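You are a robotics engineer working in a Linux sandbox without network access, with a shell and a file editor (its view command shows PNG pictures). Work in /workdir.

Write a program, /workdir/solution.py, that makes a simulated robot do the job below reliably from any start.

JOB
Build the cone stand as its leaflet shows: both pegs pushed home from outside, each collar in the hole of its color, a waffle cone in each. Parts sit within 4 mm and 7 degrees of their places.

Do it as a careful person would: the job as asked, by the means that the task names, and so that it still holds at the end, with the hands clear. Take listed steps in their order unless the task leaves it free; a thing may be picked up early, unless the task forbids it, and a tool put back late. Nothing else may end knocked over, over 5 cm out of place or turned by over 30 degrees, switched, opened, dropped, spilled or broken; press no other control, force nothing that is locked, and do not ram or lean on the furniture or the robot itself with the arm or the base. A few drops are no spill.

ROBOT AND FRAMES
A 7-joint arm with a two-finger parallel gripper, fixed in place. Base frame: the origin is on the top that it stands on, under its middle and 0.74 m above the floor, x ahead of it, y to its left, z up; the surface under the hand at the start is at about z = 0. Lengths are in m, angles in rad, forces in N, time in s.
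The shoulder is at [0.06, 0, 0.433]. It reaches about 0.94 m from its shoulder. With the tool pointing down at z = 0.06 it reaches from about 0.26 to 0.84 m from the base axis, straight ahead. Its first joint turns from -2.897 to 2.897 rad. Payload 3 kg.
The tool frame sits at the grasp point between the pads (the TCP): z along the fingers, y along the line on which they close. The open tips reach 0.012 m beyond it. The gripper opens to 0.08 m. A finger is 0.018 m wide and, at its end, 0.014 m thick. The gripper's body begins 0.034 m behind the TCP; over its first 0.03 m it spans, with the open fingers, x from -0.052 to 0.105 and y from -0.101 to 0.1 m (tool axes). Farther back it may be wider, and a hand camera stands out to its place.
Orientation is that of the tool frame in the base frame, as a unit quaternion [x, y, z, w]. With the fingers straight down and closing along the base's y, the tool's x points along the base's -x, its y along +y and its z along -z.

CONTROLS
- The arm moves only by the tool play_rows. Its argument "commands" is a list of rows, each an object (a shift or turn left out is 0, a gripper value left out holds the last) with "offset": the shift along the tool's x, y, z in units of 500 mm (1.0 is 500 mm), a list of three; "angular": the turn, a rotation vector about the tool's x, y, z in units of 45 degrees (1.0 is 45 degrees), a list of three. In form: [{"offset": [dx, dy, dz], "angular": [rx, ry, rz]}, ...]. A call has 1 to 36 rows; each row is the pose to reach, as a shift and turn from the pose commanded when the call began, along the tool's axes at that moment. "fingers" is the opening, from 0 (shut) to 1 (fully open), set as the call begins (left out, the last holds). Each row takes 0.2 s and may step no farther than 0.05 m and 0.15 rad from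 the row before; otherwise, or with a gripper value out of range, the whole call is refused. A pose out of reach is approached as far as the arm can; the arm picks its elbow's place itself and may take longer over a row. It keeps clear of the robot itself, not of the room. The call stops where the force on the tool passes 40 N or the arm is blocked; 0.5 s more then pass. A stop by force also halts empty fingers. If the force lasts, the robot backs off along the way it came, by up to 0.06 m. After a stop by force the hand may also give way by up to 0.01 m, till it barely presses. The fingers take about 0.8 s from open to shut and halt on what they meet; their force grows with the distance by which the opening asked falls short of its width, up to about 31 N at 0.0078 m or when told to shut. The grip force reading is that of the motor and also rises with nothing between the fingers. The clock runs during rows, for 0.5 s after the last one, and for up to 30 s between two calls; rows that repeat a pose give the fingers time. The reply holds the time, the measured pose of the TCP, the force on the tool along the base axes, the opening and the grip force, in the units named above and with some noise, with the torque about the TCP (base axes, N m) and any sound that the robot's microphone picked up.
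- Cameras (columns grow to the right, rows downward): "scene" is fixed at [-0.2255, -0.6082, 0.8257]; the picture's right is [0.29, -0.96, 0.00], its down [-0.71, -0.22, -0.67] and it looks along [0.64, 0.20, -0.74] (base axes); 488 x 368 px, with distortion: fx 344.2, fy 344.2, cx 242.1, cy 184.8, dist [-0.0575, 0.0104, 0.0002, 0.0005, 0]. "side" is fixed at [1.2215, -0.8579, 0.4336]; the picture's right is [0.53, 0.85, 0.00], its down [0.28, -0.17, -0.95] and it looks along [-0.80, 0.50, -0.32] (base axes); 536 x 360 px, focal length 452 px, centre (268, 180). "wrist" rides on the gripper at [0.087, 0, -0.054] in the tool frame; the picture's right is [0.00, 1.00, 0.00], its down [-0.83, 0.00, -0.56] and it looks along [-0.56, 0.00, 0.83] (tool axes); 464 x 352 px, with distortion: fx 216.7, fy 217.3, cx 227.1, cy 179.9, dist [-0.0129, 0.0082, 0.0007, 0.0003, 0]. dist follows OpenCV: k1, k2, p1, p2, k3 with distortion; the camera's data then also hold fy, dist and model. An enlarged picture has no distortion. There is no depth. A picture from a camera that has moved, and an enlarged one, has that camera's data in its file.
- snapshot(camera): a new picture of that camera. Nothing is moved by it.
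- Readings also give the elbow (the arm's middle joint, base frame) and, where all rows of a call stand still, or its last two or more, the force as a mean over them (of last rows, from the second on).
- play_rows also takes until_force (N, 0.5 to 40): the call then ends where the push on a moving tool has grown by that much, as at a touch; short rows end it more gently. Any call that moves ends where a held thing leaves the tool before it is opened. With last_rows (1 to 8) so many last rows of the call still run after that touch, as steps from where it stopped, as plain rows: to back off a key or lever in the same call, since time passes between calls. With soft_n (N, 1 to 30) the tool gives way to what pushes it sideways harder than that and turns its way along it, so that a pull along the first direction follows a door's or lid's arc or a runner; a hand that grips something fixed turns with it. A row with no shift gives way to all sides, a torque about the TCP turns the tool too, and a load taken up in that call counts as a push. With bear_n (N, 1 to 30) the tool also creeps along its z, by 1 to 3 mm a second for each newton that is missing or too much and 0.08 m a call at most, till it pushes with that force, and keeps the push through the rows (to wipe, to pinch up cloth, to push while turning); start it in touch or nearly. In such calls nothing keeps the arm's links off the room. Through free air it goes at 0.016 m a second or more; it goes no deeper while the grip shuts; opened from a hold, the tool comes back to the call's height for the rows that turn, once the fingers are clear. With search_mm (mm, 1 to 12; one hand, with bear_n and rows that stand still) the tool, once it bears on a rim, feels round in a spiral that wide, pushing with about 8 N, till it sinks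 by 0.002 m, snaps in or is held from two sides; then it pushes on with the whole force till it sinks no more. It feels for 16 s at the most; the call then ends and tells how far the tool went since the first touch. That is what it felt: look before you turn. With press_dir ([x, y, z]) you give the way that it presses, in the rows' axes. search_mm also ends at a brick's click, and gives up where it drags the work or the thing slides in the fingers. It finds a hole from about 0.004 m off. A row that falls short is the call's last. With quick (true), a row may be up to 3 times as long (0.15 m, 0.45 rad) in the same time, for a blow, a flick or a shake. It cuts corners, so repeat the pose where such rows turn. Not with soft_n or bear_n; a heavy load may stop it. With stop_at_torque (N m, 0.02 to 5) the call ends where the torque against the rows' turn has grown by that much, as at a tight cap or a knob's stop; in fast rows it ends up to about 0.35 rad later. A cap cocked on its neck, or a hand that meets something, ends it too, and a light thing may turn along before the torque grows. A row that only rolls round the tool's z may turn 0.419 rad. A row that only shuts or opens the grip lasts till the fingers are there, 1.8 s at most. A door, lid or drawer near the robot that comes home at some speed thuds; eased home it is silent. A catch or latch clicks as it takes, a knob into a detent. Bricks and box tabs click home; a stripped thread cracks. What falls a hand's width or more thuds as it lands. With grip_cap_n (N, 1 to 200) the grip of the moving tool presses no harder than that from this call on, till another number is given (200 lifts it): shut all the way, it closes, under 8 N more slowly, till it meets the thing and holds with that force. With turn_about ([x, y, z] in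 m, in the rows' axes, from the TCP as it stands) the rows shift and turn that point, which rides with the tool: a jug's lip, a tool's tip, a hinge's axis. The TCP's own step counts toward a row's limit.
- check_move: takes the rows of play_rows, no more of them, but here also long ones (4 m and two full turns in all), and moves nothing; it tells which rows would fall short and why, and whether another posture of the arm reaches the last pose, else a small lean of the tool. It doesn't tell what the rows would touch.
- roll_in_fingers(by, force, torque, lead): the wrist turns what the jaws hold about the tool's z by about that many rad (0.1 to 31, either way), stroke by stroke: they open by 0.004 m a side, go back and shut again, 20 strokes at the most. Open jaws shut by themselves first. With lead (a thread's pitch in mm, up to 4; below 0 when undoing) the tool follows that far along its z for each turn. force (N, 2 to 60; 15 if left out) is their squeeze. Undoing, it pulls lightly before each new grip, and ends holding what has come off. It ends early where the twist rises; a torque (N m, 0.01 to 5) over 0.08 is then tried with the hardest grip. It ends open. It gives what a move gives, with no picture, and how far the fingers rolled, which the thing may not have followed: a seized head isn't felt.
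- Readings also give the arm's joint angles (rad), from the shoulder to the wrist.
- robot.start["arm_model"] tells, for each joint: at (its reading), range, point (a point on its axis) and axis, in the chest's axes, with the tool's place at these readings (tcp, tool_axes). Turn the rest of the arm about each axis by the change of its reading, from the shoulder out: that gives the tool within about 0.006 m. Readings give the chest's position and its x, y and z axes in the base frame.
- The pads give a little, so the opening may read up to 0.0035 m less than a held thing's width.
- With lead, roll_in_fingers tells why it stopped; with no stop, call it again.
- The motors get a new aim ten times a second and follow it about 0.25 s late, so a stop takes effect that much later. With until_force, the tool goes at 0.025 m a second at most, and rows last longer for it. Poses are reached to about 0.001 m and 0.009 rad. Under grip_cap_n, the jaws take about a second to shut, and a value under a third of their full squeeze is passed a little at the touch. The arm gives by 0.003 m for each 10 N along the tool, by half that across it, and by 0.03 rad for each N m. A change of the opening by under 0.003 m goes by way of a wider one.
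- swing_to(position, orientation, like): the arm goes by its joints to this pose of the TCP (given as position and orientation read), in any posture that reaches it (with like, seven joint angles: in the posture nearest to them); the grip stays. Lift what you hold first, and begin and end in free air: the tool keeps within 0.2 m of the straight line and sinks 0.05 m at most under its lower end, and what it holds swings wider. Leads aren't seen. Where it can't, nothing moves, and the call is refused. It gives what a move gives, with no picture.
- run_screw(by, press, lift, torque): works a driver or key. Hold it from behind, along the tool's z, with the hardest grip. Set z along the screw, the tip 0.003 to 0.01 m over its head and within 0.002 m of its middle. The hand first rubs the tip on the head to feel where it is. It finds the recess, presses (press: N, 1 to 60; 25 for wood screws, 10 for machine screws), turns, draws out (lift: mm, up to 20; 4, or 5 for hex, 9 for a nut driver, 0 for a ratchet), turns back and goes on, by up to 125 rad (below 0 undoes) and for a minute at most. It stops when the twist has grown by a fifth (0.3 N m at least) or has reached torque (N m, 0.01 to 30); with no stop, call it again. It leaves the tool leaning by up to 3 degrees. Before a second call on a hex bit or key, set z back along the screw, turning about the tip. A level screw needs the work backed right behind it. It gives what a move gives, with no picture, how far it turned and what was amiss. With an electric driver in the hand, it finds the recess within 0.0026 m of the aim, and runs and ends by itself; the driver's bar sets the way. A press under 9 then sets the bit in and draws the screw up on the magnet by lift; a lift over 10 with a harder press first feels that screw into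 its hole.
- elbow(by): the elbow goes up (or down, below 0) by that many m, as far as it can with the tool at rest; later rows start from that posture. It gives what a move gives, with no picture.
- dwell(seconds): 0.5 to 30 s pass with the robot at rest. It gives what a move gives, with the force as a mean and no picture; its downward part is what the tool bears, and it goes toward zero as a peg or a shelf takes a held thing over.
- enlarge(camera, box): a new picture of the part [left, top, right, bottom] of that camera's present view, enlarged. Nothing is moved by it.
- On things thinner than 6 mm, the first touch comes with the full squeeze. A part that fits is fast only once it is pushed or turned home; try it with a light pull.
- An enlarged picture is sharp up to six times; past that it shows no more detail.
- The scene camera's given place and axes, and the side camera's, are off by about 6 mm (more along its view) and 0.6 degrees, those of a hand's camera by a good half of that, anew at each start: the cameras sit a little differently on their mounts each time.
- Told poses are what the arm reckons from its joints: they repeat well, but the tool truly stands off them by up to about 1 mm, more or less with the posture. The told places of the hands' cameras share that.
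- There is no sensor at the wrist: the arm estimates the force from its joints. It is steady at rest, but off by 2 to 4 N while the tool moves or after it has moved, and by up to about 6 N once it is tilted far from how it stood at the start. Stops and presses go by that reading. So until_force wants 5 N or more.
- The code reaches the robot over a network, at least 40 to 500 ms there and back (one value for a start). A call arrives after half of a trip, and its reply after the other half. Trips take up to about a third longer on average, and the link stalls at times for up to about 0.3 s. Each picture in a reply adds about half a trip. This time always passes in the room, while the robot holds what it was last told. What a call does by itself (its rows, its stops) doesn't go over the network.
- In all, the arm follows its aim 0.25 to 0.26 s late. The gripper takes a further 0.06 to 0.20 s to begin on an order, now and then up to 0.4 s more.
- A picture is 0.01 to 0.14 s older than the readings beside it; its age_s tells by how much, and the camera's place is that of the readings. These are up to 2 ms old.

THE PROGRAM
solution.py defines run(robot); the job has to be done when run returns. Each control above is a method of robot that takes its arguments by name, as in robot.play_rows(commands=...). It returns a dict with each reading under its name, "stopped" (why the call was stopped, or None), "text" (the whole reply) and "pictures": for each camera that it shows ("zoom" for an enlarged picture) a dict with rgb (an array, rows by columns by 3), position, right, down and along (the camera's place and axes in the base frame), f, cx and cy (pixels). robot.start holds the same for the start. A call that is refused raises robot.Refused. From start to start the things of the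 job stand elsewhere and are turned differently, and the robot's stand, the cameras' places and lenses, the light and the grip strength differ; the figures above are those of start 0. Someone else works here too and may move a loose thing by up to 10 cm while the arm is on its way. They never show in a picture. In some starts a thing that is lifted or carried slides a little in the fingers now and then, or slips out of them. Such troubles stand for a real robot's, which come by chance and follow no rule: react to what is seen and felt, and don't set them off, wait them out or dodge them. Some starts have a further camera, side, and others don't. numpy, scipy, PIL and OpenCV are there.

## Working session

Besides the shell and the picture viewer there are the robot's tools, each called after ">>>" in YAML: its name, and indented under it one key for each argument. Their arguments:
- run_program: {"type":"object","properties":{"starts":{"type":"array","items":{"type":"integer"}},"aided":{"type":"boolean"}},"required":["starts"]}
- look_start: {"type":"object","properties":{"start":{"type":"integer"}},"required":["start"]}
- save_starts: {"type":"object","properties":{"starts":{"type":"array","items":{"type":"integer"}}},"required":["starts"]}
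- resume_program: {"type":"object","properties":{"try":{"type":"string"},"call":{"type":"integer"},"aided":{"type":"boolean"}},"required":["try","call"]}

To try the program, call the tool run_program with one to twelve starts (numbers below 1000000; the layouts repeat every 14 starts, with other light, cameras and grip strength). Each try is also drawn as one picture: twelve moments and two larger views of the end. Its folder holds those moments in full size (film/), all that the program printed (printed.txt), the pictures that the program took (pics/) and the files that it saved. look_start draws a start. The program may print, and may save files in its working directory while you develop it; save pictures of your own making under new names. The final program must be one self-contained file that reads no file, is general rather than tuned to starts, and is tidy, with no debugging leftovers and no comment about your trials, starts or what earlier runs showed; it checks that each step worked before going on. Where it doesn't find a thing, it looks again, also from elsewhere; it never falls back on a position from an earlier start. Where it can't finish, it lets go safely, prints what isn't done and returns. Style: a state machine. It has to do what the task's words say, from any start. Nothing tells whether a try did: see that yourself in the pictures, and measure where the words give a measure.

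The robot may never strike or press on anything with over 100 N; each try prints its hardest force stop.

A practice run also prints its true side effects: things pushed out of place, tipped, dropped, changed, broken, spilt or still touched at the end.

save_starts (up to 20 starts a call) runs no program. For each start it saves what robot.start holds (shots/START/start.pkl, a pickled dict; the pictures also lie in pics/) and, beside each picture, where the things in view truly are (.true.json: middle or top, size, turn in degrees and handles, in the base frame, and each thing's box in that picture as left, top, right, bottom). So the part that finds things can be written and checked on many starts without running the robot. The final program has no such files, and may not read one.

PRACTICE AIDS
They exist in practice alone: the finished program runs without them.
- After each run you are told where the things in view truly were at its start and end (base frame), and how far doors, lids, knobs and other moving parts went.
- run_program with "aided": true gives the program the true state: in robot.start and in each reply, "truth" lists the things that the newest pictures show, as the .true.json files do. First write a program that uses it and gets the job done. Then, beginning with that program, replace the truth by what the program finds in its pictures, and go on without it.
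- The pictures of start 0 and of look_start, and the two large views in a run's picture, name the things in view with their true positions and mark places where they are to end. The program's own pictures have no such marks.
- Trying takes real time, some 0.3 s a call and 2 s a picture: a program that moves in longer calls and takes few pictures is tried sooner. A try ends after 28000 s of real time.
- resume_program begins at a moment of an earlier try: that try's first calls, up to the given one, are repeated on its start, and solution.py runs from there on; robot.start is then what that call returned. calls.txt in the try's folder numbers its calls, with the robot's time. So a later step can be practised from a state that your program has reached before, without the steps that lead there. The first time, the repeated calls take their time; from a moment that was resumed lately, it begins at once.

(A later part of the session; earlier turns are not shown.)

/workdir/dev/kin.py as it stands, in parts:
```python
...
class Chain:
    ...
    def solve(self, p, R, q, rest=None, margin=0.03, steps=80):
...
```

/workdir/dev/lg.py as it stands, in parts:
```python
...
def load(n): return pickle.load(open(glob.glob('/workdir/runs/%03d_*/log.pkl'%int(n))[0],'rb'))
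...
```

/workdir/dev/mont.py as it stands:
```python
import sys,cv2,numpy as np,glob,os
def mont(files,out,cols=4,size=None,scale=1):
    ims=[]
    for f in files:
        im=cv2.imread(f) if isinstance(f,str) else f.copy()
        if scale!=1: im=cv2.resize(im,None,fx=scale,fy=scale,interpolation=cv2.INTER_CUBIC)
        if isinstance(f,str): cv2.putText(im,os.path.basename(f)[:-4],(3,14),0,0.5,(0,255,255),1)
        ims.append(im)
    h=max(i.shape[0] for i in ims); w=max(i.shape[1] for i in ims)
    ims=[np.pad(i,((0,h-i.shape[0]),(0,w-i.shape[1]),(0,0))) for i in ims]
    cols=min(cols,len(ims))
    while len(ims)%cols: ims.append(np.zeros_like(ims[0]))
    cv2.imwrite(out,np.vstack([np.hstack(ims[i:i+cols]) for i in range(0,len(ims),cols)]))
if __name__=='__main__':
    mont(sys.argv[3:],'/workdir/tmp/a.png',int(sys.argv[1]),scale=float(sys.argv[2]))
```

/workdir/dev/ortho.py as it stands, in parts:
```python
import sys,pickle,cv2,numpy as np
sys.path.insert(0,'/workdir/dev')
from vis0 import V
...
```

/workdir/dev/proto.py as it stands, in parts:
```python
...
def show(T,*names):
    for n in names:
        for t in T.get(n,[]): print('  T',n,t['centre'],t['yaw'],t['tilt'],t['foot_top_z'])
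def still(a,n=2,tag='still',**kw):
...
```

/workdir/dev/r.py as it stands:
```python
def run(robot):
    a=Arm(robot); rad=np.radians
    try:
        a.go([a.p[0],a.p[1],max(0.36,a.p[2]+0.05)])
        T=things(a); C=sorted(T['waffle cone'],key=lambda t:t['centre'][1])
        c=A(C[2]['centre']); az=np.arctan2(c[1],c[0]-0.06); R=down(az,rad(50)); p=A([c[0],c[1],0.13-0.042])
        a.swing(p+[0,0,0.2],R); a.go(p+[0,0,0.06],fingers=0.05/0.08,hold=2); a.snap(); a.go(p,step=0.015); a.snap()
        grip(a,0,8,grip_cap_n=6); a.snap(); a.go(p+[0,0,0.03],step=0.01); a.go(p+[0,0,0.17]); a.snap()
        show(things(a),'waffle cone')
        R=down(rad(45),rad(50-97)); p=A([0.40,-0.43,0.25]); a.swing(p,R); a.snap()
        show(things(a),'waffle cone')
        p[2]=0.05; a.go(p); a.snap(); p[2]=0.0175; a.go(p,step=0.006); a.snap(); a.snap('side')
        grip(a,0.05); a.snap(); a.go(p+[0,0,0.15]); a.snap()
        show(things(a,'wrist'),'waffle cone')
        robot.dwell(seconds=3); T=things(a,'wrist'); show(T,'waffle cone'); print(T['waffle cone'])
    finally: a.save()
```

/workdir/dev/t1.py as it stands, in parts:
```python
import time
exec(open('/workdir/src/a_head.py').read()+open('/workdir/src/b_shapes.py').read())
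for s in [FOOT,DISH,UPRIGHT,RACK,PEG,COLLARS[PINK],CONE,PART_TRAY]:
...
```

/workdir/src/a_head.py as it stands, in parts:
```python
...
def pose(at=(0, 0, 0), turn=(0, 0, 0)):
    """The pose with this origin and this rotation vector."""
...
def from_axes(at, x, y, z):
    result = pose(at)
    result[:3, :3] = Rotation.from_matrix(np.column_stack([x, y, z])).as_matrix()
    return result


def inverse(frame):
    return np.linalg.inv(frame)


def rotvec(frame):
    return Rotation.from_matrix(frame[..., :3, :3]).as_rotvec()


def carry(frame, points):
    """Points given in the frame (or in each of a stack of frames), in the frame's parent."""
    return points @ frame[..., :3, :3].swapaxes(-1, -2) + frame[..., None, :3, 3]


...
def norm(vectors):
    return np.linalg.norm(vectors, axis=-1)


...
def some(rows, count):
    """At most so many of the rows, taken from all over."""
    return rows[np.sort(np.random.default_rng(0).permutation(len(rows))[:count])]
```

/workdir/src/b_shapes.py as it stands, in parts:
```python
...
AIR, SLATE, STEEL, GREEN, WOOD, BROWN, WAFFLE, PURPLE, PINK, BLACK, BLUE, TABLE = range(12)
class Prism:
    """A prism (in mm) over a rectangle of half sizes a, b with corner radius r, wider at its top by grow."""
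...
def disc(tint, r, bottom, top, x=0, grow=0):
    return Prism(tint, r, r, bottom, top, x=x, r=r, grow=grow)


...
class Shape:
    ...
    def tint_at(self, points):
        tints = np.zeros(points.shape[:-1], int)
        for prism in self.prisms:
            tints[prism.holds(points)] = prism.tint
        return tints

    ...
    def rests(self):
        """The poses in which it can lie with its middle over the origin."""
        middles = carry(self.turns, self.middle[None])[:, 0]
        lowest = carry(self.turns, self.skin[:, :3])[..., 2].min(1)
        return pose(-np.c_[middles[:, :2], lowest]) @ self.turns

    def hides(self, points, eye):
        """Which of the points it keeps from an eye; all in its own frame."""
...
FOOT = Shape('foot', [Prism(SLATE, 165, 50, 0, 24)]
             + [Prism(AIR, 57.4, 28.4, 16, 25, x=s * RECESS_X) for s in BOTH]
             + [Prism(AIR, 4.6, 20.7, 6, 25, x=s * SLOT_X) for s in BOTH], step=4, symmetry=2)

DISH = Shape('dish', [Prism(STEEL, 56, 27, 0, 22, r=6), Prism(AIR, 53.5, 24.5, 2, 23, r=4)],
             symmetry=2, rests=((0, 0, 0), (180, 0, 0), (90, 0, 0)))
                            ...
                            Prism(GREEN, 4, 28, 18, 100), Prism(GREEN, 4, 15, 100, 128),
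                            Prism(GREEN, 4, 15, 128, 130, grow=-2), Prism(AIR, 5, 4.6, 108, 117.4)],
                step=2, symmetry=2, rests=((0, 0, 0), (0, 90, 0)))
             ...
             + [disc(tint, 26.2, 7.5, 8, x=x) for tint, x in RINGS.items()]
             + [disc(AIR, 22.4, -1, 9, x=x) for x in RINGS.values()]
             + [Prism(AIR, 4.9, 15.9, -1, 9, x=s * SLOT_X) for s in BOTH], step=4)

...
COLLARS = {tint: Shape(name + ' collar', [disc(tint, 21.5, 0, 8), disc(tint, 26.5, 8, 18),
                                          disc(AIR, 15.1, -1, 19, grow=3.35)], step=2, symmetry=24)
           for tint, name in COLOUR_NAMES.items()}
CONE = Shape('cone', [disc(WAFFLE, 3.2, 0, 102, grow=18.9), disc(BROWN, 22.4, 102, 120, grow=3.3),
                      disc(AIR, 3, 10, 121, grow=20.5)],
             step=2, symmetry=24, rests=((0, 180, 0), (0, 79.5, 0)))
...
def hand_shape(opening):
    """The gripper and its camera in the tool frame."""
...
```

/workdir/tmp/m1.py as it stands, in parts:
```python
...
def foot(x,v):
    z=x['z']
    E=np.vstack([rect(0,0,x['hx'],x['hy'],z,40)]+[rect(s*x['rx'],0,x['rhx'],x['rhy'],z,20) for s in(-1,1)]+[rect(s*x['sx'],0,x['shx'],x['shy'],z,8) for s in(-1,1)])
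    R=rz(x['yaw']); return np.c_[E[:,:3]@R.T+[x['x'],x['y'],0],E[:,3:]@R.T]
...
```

```bash
cd /workdir; python3 - <<'E'
import pickle,numpy as np
np.set_printoptions(suppress=True,linewidth=200)
for s in (0,3,6):
    L=pickle.load(open(f'/workdir/runs/008_start{s}/log.pkl','rb'))
    for e in L[::2]:
        p=e['pic']; tp,Rt=e['tcp']
        print(s,np.round(Rt.T@(np.array(p['position'])-tp),4),np.round(Rt.T@p['along'],4),np.round(Rt.T@p['right'],4),p['f'],p['cx'],p['cy'],p['rgb'].shape)
st=pickle.load(open(f'/workdir/shots/3/start.pkl','rb')); print(st['orientation'],st['arm_model']['tcp'],st['arm_model']['tool_axes'],st['chest position'])
E
```

```text
0 [ 0.0859  0.0012 -0.0544] [-0.562  -0.0014  0.8271] [-0.001  1.     0.001] 216.7 227.1 179.9 (352, 464, 3)
0 [ 0.0861  0.0015 -0.0542] [-0.5624 -0.0021  0.8269] [-0.0003  1.      0.0024] 401.2 233.2 178.1 (354, 464, 3)
0 [ 0.086   0.0013 -0.0538] [-0.563  -0.0014  0.8265] [-0.0011  1.      0.001 ] 305.8 231.6 174.4 (354, 464, 3)
0 [ 0.0861  0.0013 -0.0545] [-0.5625 -0.0007  0.8268] [-0.0006  1.      0.0004] 352.2 233.0 178.7 (354, 464, 3)
0 [ 0.0848 -0.0009 -0.0537] [-0.5608 -0.0007  0.8279] [-0.0006  1.      0.0005] 357.7 227.2 52.5 (354, 464, 3)
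3 [ 0.0853 -0.0006 -0.0547] [-0.5631  0.0022  0.8264] [ 0.0002  1.     -0.0025] 216.7 227.1 179.9 (352, 464, 3)
3 [ 0.0859 -0.0003 -0.0546] [-0.5635  0.0006  0.8261] [-0.001   1.     -0.0015] 403.4 231.3 177.2 (354, 464, 3)
3 [ 0.0855 -0.0001 -0.054 ] [-0.5632 -0.002   0.8262] [-0.0027  1.      0.0005] 304.9 235.0 174.4 (354, 464, 3)
3 [ 0.0859 -0.0002 -0.0545] [-0.5639 -0.      0.8258] [-0.0019  1.     -0.0011] 352.2 233.8 177.1 (354, 464, 3)
3 [ 0.0871 -0.0014 -0.0541] [-0.5639 -0.0015  0.8258] [-0.0027  1.     -0.    ] 357.7 227.2 52.5 (354, 464, 3)
6 [ 0.0882 -0.0003 -0.0531] [-0.5632 -0.0008  0.8264] [-0.0008  1.      0.0004] 216.7 227.1 179.9 (352, 464, 3)
6 [ 0.088  -0.0002 -0.0528] [-0.5635 -0.0001  0.8261] [-0.0012  1.     -0.0006] 401.2 235.0 178.1 (354, 464, 3)
6 [ 0.0881 -0.0004 -0.0534] [-0.5636  0.0011  0.8261] [ 0.0002  1.     -0.0012] 304.9 232.2 174.4 (354, 464, 3)
6 [ 0.0881 -0.0002 -0.0531] [-0.5632 -0.0003  0.8263] [0.0002 1.     0.0005] 352.2 233.0 178.7 (354, 464, 3)
6 [ 0.0871  0.0013 -0.0539] [-0.5614  0.0001  0.8275] [0.0016 1.     0.001 ] 357.7 227.2 52.5 (354, 464, 3)
[0.0, 1.0, 0.0, 0.0] [0.1997, -0.4871, -0.0913] [[-1.0, 0.0002, -0.0002], [0.0002, 1.0, -0.0007], [0.0002, -0.0007, -1.0]] [0.0001, 0.0001, 0.433]
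```

```bash
cd /workdir; cat > src/c_vision.py <<'E'
# ---------------------------------------------------------------- seeing

# Hue of each tint against the white of the table: log(red / green), log(blue / green) and log(brightness),
# and how far each of these may stray.
PALETTE = {
    SLATE: ((0, 0, -1), (0.1, 0.1, 0.5)),
}

LYING = np.array([30 * MM, 30 * MM, 0.3 * MM, 0.002, 0.002, 0.5])
FREE = np.array([10 * MM, 10 * MM, 10 * MM, 0.2, 0.2, 0.2])

Thing = namedtuple('Thing', 'shape pose')
Match = namedtuple('Match', 'pose support colour seen')


class View:
    """An undistorted picture.  The camera truly stands at told @ mount."""

    def __init__(self, picture, mount, white=None):
        self.told = from_axes(picture['position'], picture['right'], picture['down'], picture['along'])
        self.camera = self.told @ mount
        self.f, self.centre = picture['f'], np.array([picture['cx'], picture['cy']])
        self.rgb = np.asarray(picture['rgb'], np.float32) / 255
        self.size = np.array(self.rgb.shape[1::-1])
        self.white = white
        self.blockers = []
        self.spreads = {}
        lab = cv2.GaussianBlur(cv2.cvtColor(self.rgb, cv2.COLOR_RGB2Lab), (0, 0), 1.0)
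        self.slopes = [cv2.Sobel(lab, -1, 1 - k, k, scale=1 / 8) for k in (0, 1)]
        self.grain = float(np.percentile(norm(self.slopes[0]), 35))

    @property
    def eye(self):
        return self.camera[:3, 3]

    def project(self, points):
        """Pixels of points in the room, and their distances along the camera's axis."""
        local = (points - self.eye) @ self.camera[:3, :3]
        depth = np.maximum(local[..., 2], 1e-3)
        return self.centre + self.f * local[..., :2] / depth[..., None], depth

    def covers(self, pixels):
        return ((pixels > 2) & (pixels < self.size - 3)).all(-1)

    def normals(self, points, directions):
        """Directions in the picture across edges in the room."""
        along = self.project(points + 1e-4 * directions)[0] - self.project(points)[0]
        return along[..., ::-1] * (-1, 1) / (norm(along)[..., None] + 1e-12)

    def in_sight(self, thing, points):
        """Which of these points of a thing are hidden neither by itself nor by anything else."""
        world = carry(thing.pose, points)
        free = self.covers(self.project(world)[0])
        for other in [thing] + self.blockers:
            into = inverse(other.pose)
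            free[free] = ~other.shape.hides(carry(into, world[free]), carry(into, self.eye[None])[0])
        return free

    def edges(self, thing):
        edges = thing.shape.edges(carry(inverse(thing.pose), self.eye[None])[0])
        rays = carry(thing.pose, edges[:, :3]) - self.eye
        edges = edges[norm(np.cross(rays / norm(rays)[:, None], edges[:, 3:] @ thing.pose[:3, :3].T)) > 0.25]
        return edges[self.in_sight(thing, edges[:, :3] + self.lift(thing, edges))]

    def lift(self, thing, edges):
        """Tiny steps that take edge points off the surface, sideways to the line of sight."""
        side = np.cross(carry(inverse(thing.pose), self.eye[None]) - edges[:, :3], edges[:, 3:])
        side *= 0.2 * MM / (norm(side)[:, None] + 1e-12)
        return np.where(thing.shape.tint_at(edges[:, :3] + side)[:, None] == AIR, side, -side)

    def skin(self, thing, count):
        skin = some(thing.shape.skin, 3 * count)
        return skin[self.in_sight(thing, skin[:, :3])]

    @cached_property
    def hues(self):
        red, green, blue = np.moveaxis(np.log((cv2.GaussianBlur(self.rgb, (0, 0), 1.2) + 0.03) / (self.white + 0.03)), -1, 0)
        return np.dstack([red - green, blue - green, np.maximum(np.maximum(red, green), blue)])

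    @cached_property
    def tints(self):
        """For each tint, how well each pixel goes with it."""
        maps = np.zeros((TABLE + 1,) + self.rgb.shape[:2], np.float32)
        for tint, (usual, leeway) in PALETTE.items():
            maps[tint] = 1 / (1 + (((self.hues - usual) / leeway) ** 2).sum(-1) ** 3)
        return maps

    @cached_property
    def ridges(self):
        """For each of 8 directions, how clearly an edge runs across it at each pixel."""
        across, down = self.slopes
        whole = (across ** 2 + down ** 2).sum(-1) + 1e-9
        maps = []
        for angle in np.arange(8) * np.pi / 8:
            part = ((across * np.float32(np.cos(angle)) + down * np.float32(np.sin(angle))) ** 2).sum(-1)
            maps.append(part / (part + (4 * self.grain + 0.4) ** 2) * (part / whole) ** 3)
        return maps

    def spread(self, pixels):
        """The ridges, widened by so many pixels."""
        if pixels not in self.spreads:
            widen = np.ones((2 * pixels + 1,) * 2, np.uint8)
            self.spreads[pixels] = np.array([cv2.GaussianBlur(cv2.dilate(m, widen), (0, 0), 0.6 * pixels + 0.5)
                                             for m in self.ridges])
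        return self.spreads[pixels]

    def average(self, maps, layers, pixels):
        """The mean of the maps over rows of pixels; what is out of the picture counts little."""
        column, row = np.moveaxis(np.clip(pixels + 0.5, 0, self.size - 1).astype(int), -1, 0)
        return np.where(self.covers(pixels), maps[layers, row, column], 0.25).mean(-1)

    def colour_score(self, poses, skin):
        return self.average(self.tints, skin[:, 3].astype(int), self.project(carry(poses, skin[:, :3]))[0])

    def edge_score(self, poses, edges, slack):
        points = carry(poses, edges[:, :3])
        pixels, depth = self.project(points)
        normals = self.normals(points, edges[:, 3:] @ poses[..., :3, :3].swapaxes(-1, -2))
        layers = np.round(np.arctan2(normals[..., 1], normals[..., 0]) * 8 / np.pi).astype(int) % 8
        return self.average(self.spread(int(slack * self.f / depth.mean() + 0.5)), layers, pixels)

    def trace(self, thing, reach):
        """Seeks the picture's edges across those of the thing, within reach.

        Gives the thing's edge points in sight, the pixels found for them, the directions sought in and
        whether anything was found.
        """
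        edges = self.edges(thing)
        points = carry(thing.pose, edges[:, :3])
        pixels, depth = self.project(points)
        normals = self.normals(points, edges[:, 3:] @ thing.pose[:3, :3].T)
        if not len(points):
            return edges[:, :3], pixels, normals, np.zeros(0, bool)
        reach = np.clip(reach * self.f / depth, 2.0, 40)[:, None]
        steps = np.arange(-int(reach.max()) - 2, int(reach.max()) + 3)
        slope = 0
        for aside in (-2, 0, 2):
            line = pixels + aside * normals[:, ::-1] * (-1, 1)
            at = (line[:, None] + normals[:, None] * steps[:, None]).astype(np.float32)
            slope = slope + sum(cv2.remap(self.slopes[k], at, None, cv2.INTER_LINEAR) * normals[:, k, None, None]
                                for k in (0, 1)) / 3
        size = norm(slope)
        before, here, after, steps = size[:, :-2], size[:, 1:-1], size[:, 2:], steps[1:-1]
        peaks = (here >= before) & (here > after) & (here > 1.8 * self.grain + 0.1) & (np.abs(steps) <= reach)
        merit = peaks * here / (here + 4 * self.grain + 1) * np.exp(-1.4 * (steps / reach) ** 2)
        best = np.arange(len(merit)), merit.argmax(1)
        between = 0.5 * (before - after)[best] / np.minimum((before - 2 * here + after)[best], -1e-9)
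        found = pixels + normals * (steps[best[1]] + np.clip(between, -0.5, 0.5))[:, None]
        return edges[:, :3], found, normals, peaks[best]

    def misfit(self, frame, traced):
        """How far traced points lie off their edges (in m, at the thing), with their places and the way off."""
        points, found, normals, _ = traced
        world = carry(frame, points)
        pixels, depth = self.project(world)
        outward = np.c_[normals, -((pixels - self.centre) * normals).sum(1) / self.f] @ self.camera[:3, :3].T
        return ((pixels - found) * normals).sum(1) * depth / self.f, world, outward, depth / self.f


def fit(views, thing, leeway, basis=None, reaches=(2.5, 1.5, 1.0, 1.0), mount=False):
    """Moves the thing's model onto the edges in the views, within a leeway along and about the axes of a basis.

    With mount, the camera's seat on the hand is corrected too.
    """
    shape, start = thing
    basis = pose(carry(start, shape.middle[None])[0]) if basis is None else basis
    weights = np.r_[1 / leeway, np.repeat([1 / (4 * MM), 1 / 0.01], 3) if mount else []] ** 2
    change, cameras = np.zeros(len(weights)), [view.camera for view in views]
    frame = start
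    for reach in reaches:
        traces = [view.trace(Thing(shape, frame), reach * MM) for view in views]
        for _ in range(3):
            stiffness, pull = np.diag(weights), -weights * change
            for view, traced in zip(views, traces):
                off, world, outward, pixel = view.misfit(frame, traced)
                slopes = [motion_slopes(basis, world, outward)]
                slopes = np.hstack(slopes + [-motion_slopes(view.camera, world, outward)] * mount)
                scale = np.maximum(0.2 * reach * MM, 0.5 * pixel)
                trust = traced[3] / (1 + (off / scale) ** 2) / np.maximum(0.6 * MM, 1.5 * pixel) ** 2
                stiffness += slopes.T @ (slopes * trust[:, None])
                pull -= slopes.T @ (off * trust)
            change += np.linalg.solve(stiffness, pull)
            frame = basis @ pose(change[:3], change[3:6]) @ inverse(basis) @ start
            for view, camera in zip(views, cameras) if mount else ():
                view.camera = camera @ pose(change[6:9], change[9:])
    return judge(views, Thing(shape, frame))


def motion_slopes(basis, points, directions):
    """How far points go along their directions for a shift along, or a turn about, each axis of a basis."""
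    return np.c_[directions @ basis[:3, :3], np.cross(points - basis[:3, 3], directions) @ basis[:3, :3]]


def judge(views, thing):
    """How much of the thing's edges and colours the views bear out, and what share of its edges they show."""
    hits, colours = [], []
    for view in views:
        traced = view.trace(thing, 1.0 * MM)
        off, _, _, pixel = view.misfit(thing.pose, traced)
        hits.append(traced[3] & (np.abs(off) < np.maximum(0.6 * MM, 1.2 * pixel)))
        skin = view.skin(thing, 100)
        if len(skin):
            colours.append(view.colour_score(thing.pose, skin))
    hits = np.concatenate(hits)
    return Match(thing.pose, hits.sum() / (len(hits) + 5), np.mean(colours or [0]),
                 len(hits) / len(views) / len(thing.shape.creases))


E
cat > dev/lib.py <<'E'
import pickle,glob,time,sys,os
sys.path.insert(0,'/workdir/dev')
from mont import mont
for _f in sorted(glob.glob('/workdir/src/*.py')): exec(compile(open(_f).read(),_f,'exec'))
np.set_printoptions(suppress=True,linewidth=200,precision=2)
def L8(s): return pickle.load(open(f'/workdir/runs/008_start{s}/log.pkl','rb'))
def truth_things(s):
    import json
    T=json.load(open(f'/workdir/shots/{s%14}/pics/000_scene.true.json'))['things']
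    for cam in ('side','wrist'):
        f=f'/workdir/shots/{s%14}/pics/000_{cam}.true.json'
        if os.path.exists(f):
            for t in json.load(open(f))['things']:
                if not any(t['centre']==u['centre'] for u in T): T.append(t)
    out=[]; col=[PINK,BLUE,PURPLE,BLACK]
    for t in sorted(T,key=lambda t:(t['name'],t['centre'][1],t['centre'][0])):
        sh={'slate foot':FOOT,'drip dish':DISH,'upright':UPRIGHT,'locking peg':PEG,'cone rack':RACK,'waffle cone':CONE}.get(t['name'])
        if t['name']=='cone collar': sh=COLLARS[col.pop(0)]
        out.append(Thing(sh,pose(t['centre'][:2]+[t['foot_top_z'][0]],[0,0,t['yaw']*DEG])@sh.rests[0]))
    return out
def draw(view,things,scale=1,label=None,gain=1):
    im=cv2.resize((np.clip(view.rgb[...,::-1]*gain,0,1)*255).astype(np.uint8),None,fx=scale,fy=scale,interpolation=cv2.INTER_CUBIC)
    for th in things:
        tr=view.trace(th,1.0*MM); off,w,_,px=view.misfit(th.pose,tr); ok=tr[3]&(np.abs(off)<np.maximum(0.6*MM,1.2*px))
        for u,o in zip((view.project(w)[0]+0.5)*scale-0.5,ok):
            cv2.circle(im,(int(u[0]*16),int(u[1]*16)),11,(0,255,255) if o else (255,0,255),-1,cv2.LINE_AA,4)
    if label: cv2.putText(im,str(label),(3,14),0,0.5,(0,255,255),1)
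    return im
NOMINAL=from_axes([0.087,0,-0.054],[0,1,0],[-0.8265,0,-0.563],[-0.563,0,0.8265])
E
cat > dev/t2.py <<'E'
exec(open('/workdir/dev/lib.py').read())
cal={}
for s in range(12):
  L=L8(s); T=truth_things(s); foot=[t for t in T if t.shape is FOOT][0]
  for mode in (0,1):
    t0=time.time(); V=[]
    for i in (5,6,7):
        p=dict(L[i]['pic']); tp,Rt=L[i]['tcp']; tool=from_axes(tp,*Rt.T)
        if mode:
            c=tool@NOMINAL; p.update(position=c[:3,3],right=c[:3,0],down=c[:3,1],along=c[:3,2])
        v=View(p,np.eye(4),np.ones(3)); v.blockers=[Thing(hand_shape(0.08),tool)]; v.blockers[0].shape.prisms[7:]=[]; V.append(v)
    m=fit(V,foot,np.array([10*MM,10*MM,1*MM,.002,.002,.1]),reaches=(12,9,6,4,2.5,1.5,1,1),mount=True)
    M=inverse(V[0].told)@V[0].camera
    per=[(fit([v],Thing(FOOT,m.pose),LYING).pose-m.pose)[:2,3]*1e3 for v in V]
    print(s,mode,'sup %.2f'%m.support,'err',(m.pose-foot.pose)[:3,3]*1e3,'mount',M[:3,3]*1e3,rotvec(M)*1e3,'per',np.ravel(per),'%.1fs'%(time.time()-t0))
    if mode==0: cal[s]=M
pickle.dump(cal,open('/workdir/tmp/cal.pkl','wb'))
mont([draw(v,[Thing(FOOT,m.pose)]) for v in V],'/workdir/tmp/a.png',3)
E
python3 dev/t2.py
```

```text
0 0 sup 0.89 err [ 2.09  0.96 -0.16] mount [-3.08 -1.93  1.16] [-0.24 -2.26 -0.29] per [ 0.16  0.1   0.01 -0.06 -0.04  0.04] 0.5s
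0 1 sup 0.90 err [ 1.3  -0.13  0.21] mount [-3.24 -1.5   1.12] [ 0.83 -1.97 -1.42] per [ 0.09  0.03 -0.02 -0.09 -0.21 -0.06] 0.4s
1 0 sup 0.89 err [ 1.6   0.15 -0.17] mount [-0.75 -0.91  0.7 ] [ 0.56 -2.85  3.54] per [-0.01  0.01  0.01 -0.02 -0.   -0.03] 0.3s
1 1 sup 0.89 err [0.67 0.38 0.08] mount [-0.68 -0.48  0.85] [ 1.36 -3.36  5.1 ] per [ 0.02  0.03 -0.02 -0.06 -0.05 -0.05] 0.3s
2 0 sup 0.91 err [-0.04  0.04 -0.89] mount [-3.22 -4.49  6.94] [3.31 9.73 8.22] per [-0.36 -0.05  0.22  0.22  0.25 -0.24] 0.3s
2 1 sup 0.92 err [ 0.94 -0.39 -0.57] mount [-3.2  -4.61  7.11] [2.54 9.62 8.77] per [-0.4  -0.08  0.07  0.25  0.27 -0.23] 0.3s
3 0 sup 0.87 err [ 1.85  0.   -0.47] mount [ 0.35 -1.19  1.15] [-3.48  3.64  6.88] per [-0.16 -0.1   0.07  0.08  0.04 -0.12] 0.3s
3 1 sup 0.86 err [ 0.2   0.02 -0.73] mount [ 0.03 -1.41  1.58] [-4.14  4.07  5.32] per [-0.13 -0.03  0.1   0.08  0.04 -0.05] 0.3s
4 0 sup 0.87 err [-0.37 -0.46 -0.9 ] mount [-2.3  -2.28  1.84] [0.29 0.5  4.29] per [-0.11  0.03  0.12  0.09  0.01  0.  ] 0.3s
4 1 sup 0.88 err [ 0.24 -1.15 -1.2 ] mount [-2.83 -1.74  2.3 ] [2.73 1.34 3.68] per [-0.28  0.01  0.17  0.21  0.09 -0.07] 0.3s
5 0 sup 0.88 err [ 0.46  1.68 -0.33] mount [-3.28  0.58  1.98] [-2.16  0.22  3.1 ] per [ 0.01  0.01  0.01 -0.03 -0.03 -0.05] 0.3s
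5 1 sup 0.89 err [-0.3   0.05 -0.79] mount [-3.3   0.83  2.71] [-1.83  0.27  8.24] per [-0.14  0.03  0.03  0.11  0.12 -0.04] 0.3s
6 0 sup 0.89 err [-1.37 -0.04 -0.65] mount [ 0.35 -4.68  2.9 ] [-6.01  2.46  2.43] per [-0.09 -0.04  0.07  0.03 -0.03 -0.06] 0.3s
6 1 sup 0.89 err [-0.21  0.33 -0.22] mount [-0.03 -4.32  2.81] [-4.68  3.62  2.85] per [-0.07 -0.    0.03  0.04  0.01 -0.04] 0.3s
7 0 sup 0.87 err [-0.13  2.1  -1.07] mount [-2.86  1.58 -6.89] [-6.    0.92  1.87] per [-0.05 -0.04  0.04  0.01 -0.02 -0.11] 0.3s
7 1 sup 0.90 err [-0.9   1.28 -1.56] mount [-3.63  2.01 -6.14] [-4.69  2.68  5.49] per [-0.17 -0.05  0.09  0.11  0.1  -0.15] 0.3s
8 0 sup 0.83 err [ 0.67  0.07 -1.19] mount [-1.24 -1.2  -6.29] [-7.74  2.51  7.42] per [-0.18 -0.09  0.06  0.15  0.08 -0.15] 0.3s
8 1 sup 0.84 err [ 0.01 -0.32 -0.24] mount [-1.17 -0.99 -6.66] [-8.02  2.28  5.02] per [-0.01  0.01 -0.01  0.03  0.04 -0.03] 0.3s
9 0 sup 0.82 err [-1.54 -0.75 -0.67] mount [-3.26 -1.3   0.38] [-4.2  -5.1   3.13] per [-0.17 -0.06  0.05  0.08  0.26 -0.16] 0.3s
9 1 sup 0.83 err [-0.36 -0.52 -0.36] mount [-3.81 -1.21  0.43] [-4.04 -3.65  1.4 ] per [-0.13 -0.01  0.03  0.06  0.07 -0.07] 0.3s
10 0 sup 0.88 err [ 0.35 -1.27 -0.4 ] mount [ 0.67 -0.19 -0.33] [ 6.5  -2.33 -3.3 ] per [-0.02  0.01  0.02 -0.01  0.01 -0.03] 0.4s
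10 1 sup 0.88 err [ 0.01 -0.27 -0.96] mount [ 0.6  -0.08  0.49] [ 7.07 -2.75 -3.58] per [-0.1  -0.01  0.09  0.04  0.01 -0.04] 0.3s
11 0 sup 0.92 err [ 1.53 -2.34 -0.4 ] mount [ 2.38  1.34 -0.32] [ 3.54  6.12 -5.49] per [-0.    0.01  0.   -0.03 -0.06 -0.06] 0.4s
11 1 sup 0.93 err [ 0.33 -1.35 -0.86] mount [2.31 1.46 0.6 ] [ 4.16  5.94 -2.85] per [-0.04  0.02  0.04 -0.02 -0.02 -0.07] 0.3s
```

```bash
cd /workdir; cat >> dev/lib.py <<'E'
def white_of(view):
    px=view.rgb.reshape(-1,3)[::7]; 
    return np.median(px[(px.min(1)>np.percentile(px.min(1),60))&(px.min(1)<np.percentile(px.min(1),90))],0)
def view8(s,i,L=None,_c={}):
    L=L or L8(s); cal=pickle.load(open('/workdir/tmp/cal.pkl','rb'))
    if s not in _c: _c[s]=white_of(View(L[6]['pic'],np.eye(4)))
    v=View(L[i]['pic'],cal[s],_c[s]); h=hand_shape(0.08); h.prisms[4:]=[]; v.blockers=[Thing(h,v.told@inverse(NOMINAL))]; return v
E
cat > dev/t3.py <<'E'
exec(open('/workdir/dev/lib.py').read())
from collections import defaultdict
S=defaultdict(list); ims=[]; E=defaultdict(list)
for s in range(12):
    L=L8(s); T=truth_things(s)
    for i in (2,4,6):
        v=view8(s,i,L); hand=v.blockers; shown=[]
        for t in T:
            if not v.covers(v.project(t.pose[:3,3])[0]): continue
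            v.blockers=hand+[u for u in T if u is not t]
            m=fit([v],t,LYING,reaches=(4,3,2,1.5,1,1)); th=Thing(t.shape,m.pose); shown.append(th)
            E[t.shape.name,i].append(np.r_[(m.pose-t.pose)[:2,3]*1e3,m.support])
            sk=v.skin(th,600); uv=np.round(v.project(carry(m.pose,sk[:,:3]))[0]).astype(int)
            for k in set(sk[:,3]): 
                u=uv[sk[:,3]==k]; S[t.shape.name,int(k)].append(v.hues[u[:,1],u[:,0]])
        if s in (0,9) and i<6: ims.append(draw(v,shown,2))
    print(s,v.white,v.grain)
for k,v in S.items():
    a=np.vstack(v); med=np.array([np.median(x,0) for x in v]); print(k,*np.percentile(a,[10,50,90],axis=0).T,'| meds',med.min(0),med.max(0))
for k,v in E.items(): v=np.array(v); print(k,len(v),'mean',v.mean(0),'sd',v.std(0),'minsup %.2f'%v[:,2].min())
mont(ims,'/workdir/tmp/a.png',2)
E
python3 dev/t3.py
```

```text
0 [0.76 0.71 0.57] 0.16635121405124664
1 [0.89 0.86 0.72] 0.16753144562244415
2 [0.95 0.85 0.68] 0.13790369033813477
3 [0.73 0.68 0.56] 0.1294921338558197
4 [0.79 0.71 0.58] 0.14982546865940094
5 [0.78 0.73 0.62] 0.1437077522277832
6 [0.85 0.78 0.62] 0.17376792430877686
7 [0.69 0.63 0.51] 0.21785452961921692
8 [0.8  0.72 0.58] 0.271305114030838
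9 [0.82 0.78 0.69] 0.2949681580066681
10 [0.68 0.63 0.51] 0.18053975701332092
11 [0.8  0.76 0.61] 0.2188369631767273
('rack', 3) [-0.35 -0.27  0.05] [-0.18 -0.1   0.13] [-0.88 -0.31 -0.1 ] | meds [-0.29 -0.12 -0.44] [-0.24 -0.08 -0.03]
('rack', 7) [-0.04  0.13  0.21] [0.22 0.37 0.46] [-0.63 -0.45 -0.28] | meds [ 0.09  0.34 -0.61] [ 0.19  0.45 -0.24]
('rack', 8) [0.27 0.47 0.56] [0.12 0.22 0.29] [-0.34 -0.23 -0.09] | meds [ 0.45  0.19 -0.35] [ 0.51  0.27 -0.02]
('rack', 9) [-0.27 -0.18 -0.04] [-0.14 -0.1  -0.07] [-1.29 -0.99 -0.62] | meds [-0.23 -0.11 -1.18] [-0.12 -0.09 -0.86]
('rack', 10) [-0.37 -0.34 -0.25] [0.27 0.43 0.54] [-0.57 -0.39 -0.22] | meds [-0.36  0.38 -0.61] [-0.31  0.49 -0.15]
('dish', 2) [-0.01  0.02  0.12] [-0.18 -0.01  0.04] [-0.98 -0.58 -0.26] | meds [ 0.   -0.03 -0.72] [ 0.03  0.01 -0.42]
('peg', 5) [0.2  0.24 0.3 ] [-0.45 -0.32 -0.15] [-1.17 -0.81 -0.43] | meds [ 0.2  -0.37 -0.94] [ 0.29 -0.26 -0.58]
('upright', 3) [-0.32 -0.24 -0.04] [-0.26 -0.19 -0.15] [-0.82 -0.54 -0.3 ] | meds [-0.29 -0.21 -0.83] [-0.2  -0.17 -0.29]
('pink collar', 8) [0.42 0.54 0.85] [0.05 0.24 0.32] [-0.79 -0.21  0.11] | meds [ 0.48  0.22 -0.35] [ 0.58  0.27 -0.06]
('blue collar', 10) [-0.13 -0.02  0.1 ] [0.22 0.43 0.53] [-1.24 -0.48 -0.07] | meds [-0.05  0.41 -0.64] [-0.    0.48 -0.32]
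('purple collar', 7) [0.24 0.31 0.44] [0.21 0.47 0.63] [-1.35 -0.62 -0.27] | meds [ 0.28  0.42 -0.78] [ 0.34  0.52 -0.5 ]
('black collar', 9) [0.03 0.15 0.23] [-0.35 -0.19  0.01] [-1.74 -1.27 -0.91] | meds [ 0.14 -0.21 -1.44] [ 0.16 -0.18 -1.07]
('cone', 5) [0.25 0.33 0.4 ] [-0.65 -0.54 -0.4 ] [-1.54 -1.05 -0.52] | meds [ 0.29 -0.6  -1.29] [ 0.38 -0.46 -0.85]
('cone', 6) [0.23 0.34 0.4 ] [-0.73 -0.63 -0.37] [-0.61 -0.41 -0.17] | meds [ 0.32 -0.66 -0.57] [ 0.38 -0.6  -0.3 ]
('foot', 1) [-0.04 -0.03 -0.01] [0.03 0.06 0.07] [-1.14 -0.75 -0.62] | meds [-0.03  0.05 -0.78] [-0.02  0.06 -0.7 ]
('rack', 2) 12 mean [ 0.63 -0.08  0.98] sd [1.07 0.98 0.01] minsup 0.97
('dish', 2) 24 mean [0.41 0.17 0.77] sd [1.07 0.78 0.15] minsup 0.46
('peg', 2) 24 mean [0.13 0.19 0.75] sd [1.22 1.01 0.08] minsup 0.58
('upright', 2) 24 mean [0.83 0.47 0.75] sd [1.32 1.08 0.04] minsup 0.67
('pink collar', 4) 12 mean [-0.48 -0.18  0.78] sd [1.21 1.16 0.03] minsup 0.73
('blue collar', 4) 12 mean [ 0.1  -0.41  0.86] sd [1.21 1.17 0.05] minsup 0.77
('purple collar', 4) 12 mean [ 0.49 -0.16  0.85] sd [1.17 1.1  0.05] minsup 0.80
('black collar', 4) 12 mean [0.56 0.02 0.79] sd [1.2  1.01 0.05] minsup 0.69
('cone', 4) 48 mean [ 0.13 -0.47  0.94] sd [1.34 1.17 0.02] minsup 0.88
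('foot', 6) 12 mean [0.53 0.07 0.89] sd [1.11 1.15 0.02] minsup 0.83
```

View /workdir/tmp/a.png

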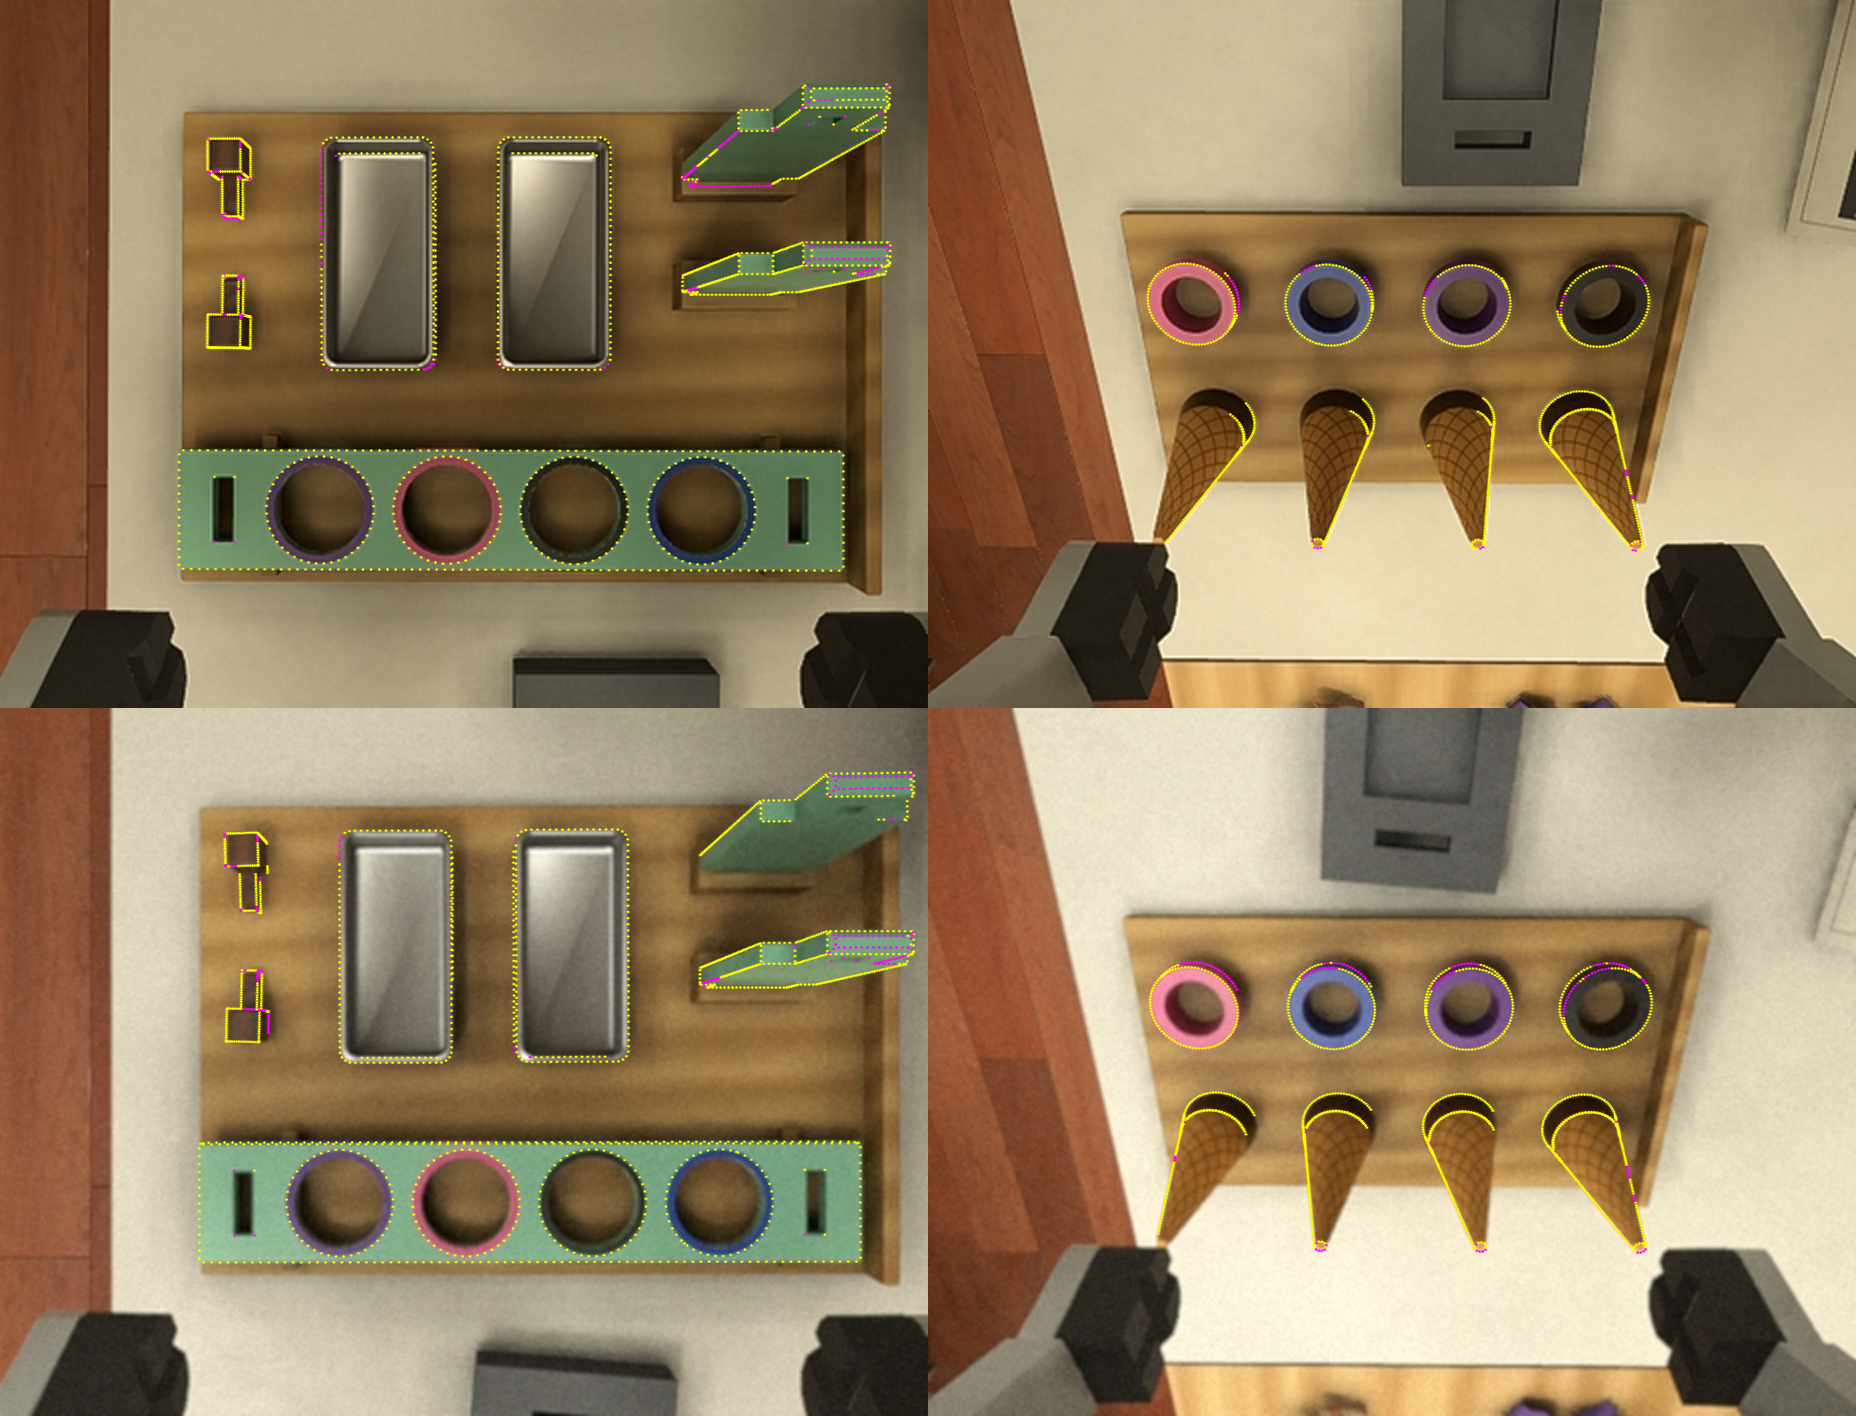

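```bash
cd /workdir; python3 - <<'E'
s=open('src/b_shapes.py').read()
s=s.replace("28.4, 16, 25,","28.4, 16, 24,").replace("20.7, 6, 25,","20.7, 6, 24,").replace("24.5, 2, 23,","24.5, 2, 22,").replace("Prism(AIR, 5, 4.6,","Prism(AIR, 4, 4.6,")
s=s.replace("22.4, -1, 9,","22.4, 0, 8,").replace("15.9, -1, 9,","15.9, 0, 8,").replace("disc(AIR, 15.1, -1, 19, grow=3.35)","disc(AIR, 15.3, 0, 18, grow=3)").replace("disc(AIR, 3, 10, 121, grow=20.5)","disc(AIR, 3, 10, 120, grow=20.5)")
open('src/b_shapes.py','w').write(s)
E
cat > dev/t4.py <<'E'
exec(open('/workdir/dev/lib.py').read())
ims=[]
for s,i,x0 in ((0,2,0.0),(0,4,0.62)):
  for z in (0.010,0.026):
    v=view8(s,i); r=0.0005
    X,Y=np.meshgrid(np.arange(x0,x0+0.27,r),np.arange(-0.14,-0.53,-r))
    uv=v.project(np.stack([X,Y,X*0+z],-1))[0].astype(np.float32)
    im=cv2.remap((np.clip(v.rgb[...,::-1]*1.3,0,1)*255).astype(np.uint8),uv,None,cv2.INTER_CUBIC)
    for k in range(0,28,1): cv2.line(im,(k*20,0),(k*20,10 if k%5 else 20),(255,0,0),1)
    for k in range(0,40,1): cv2.line(im,(0,k*20),(10 if k%5 else 20,k*20),(255,0,0),1)
    ims.append(im)
mont(ims[:3],'/workdir/tmp/a.png',3)
E
python3 dev/t4.py
```

```text
(no output)
```

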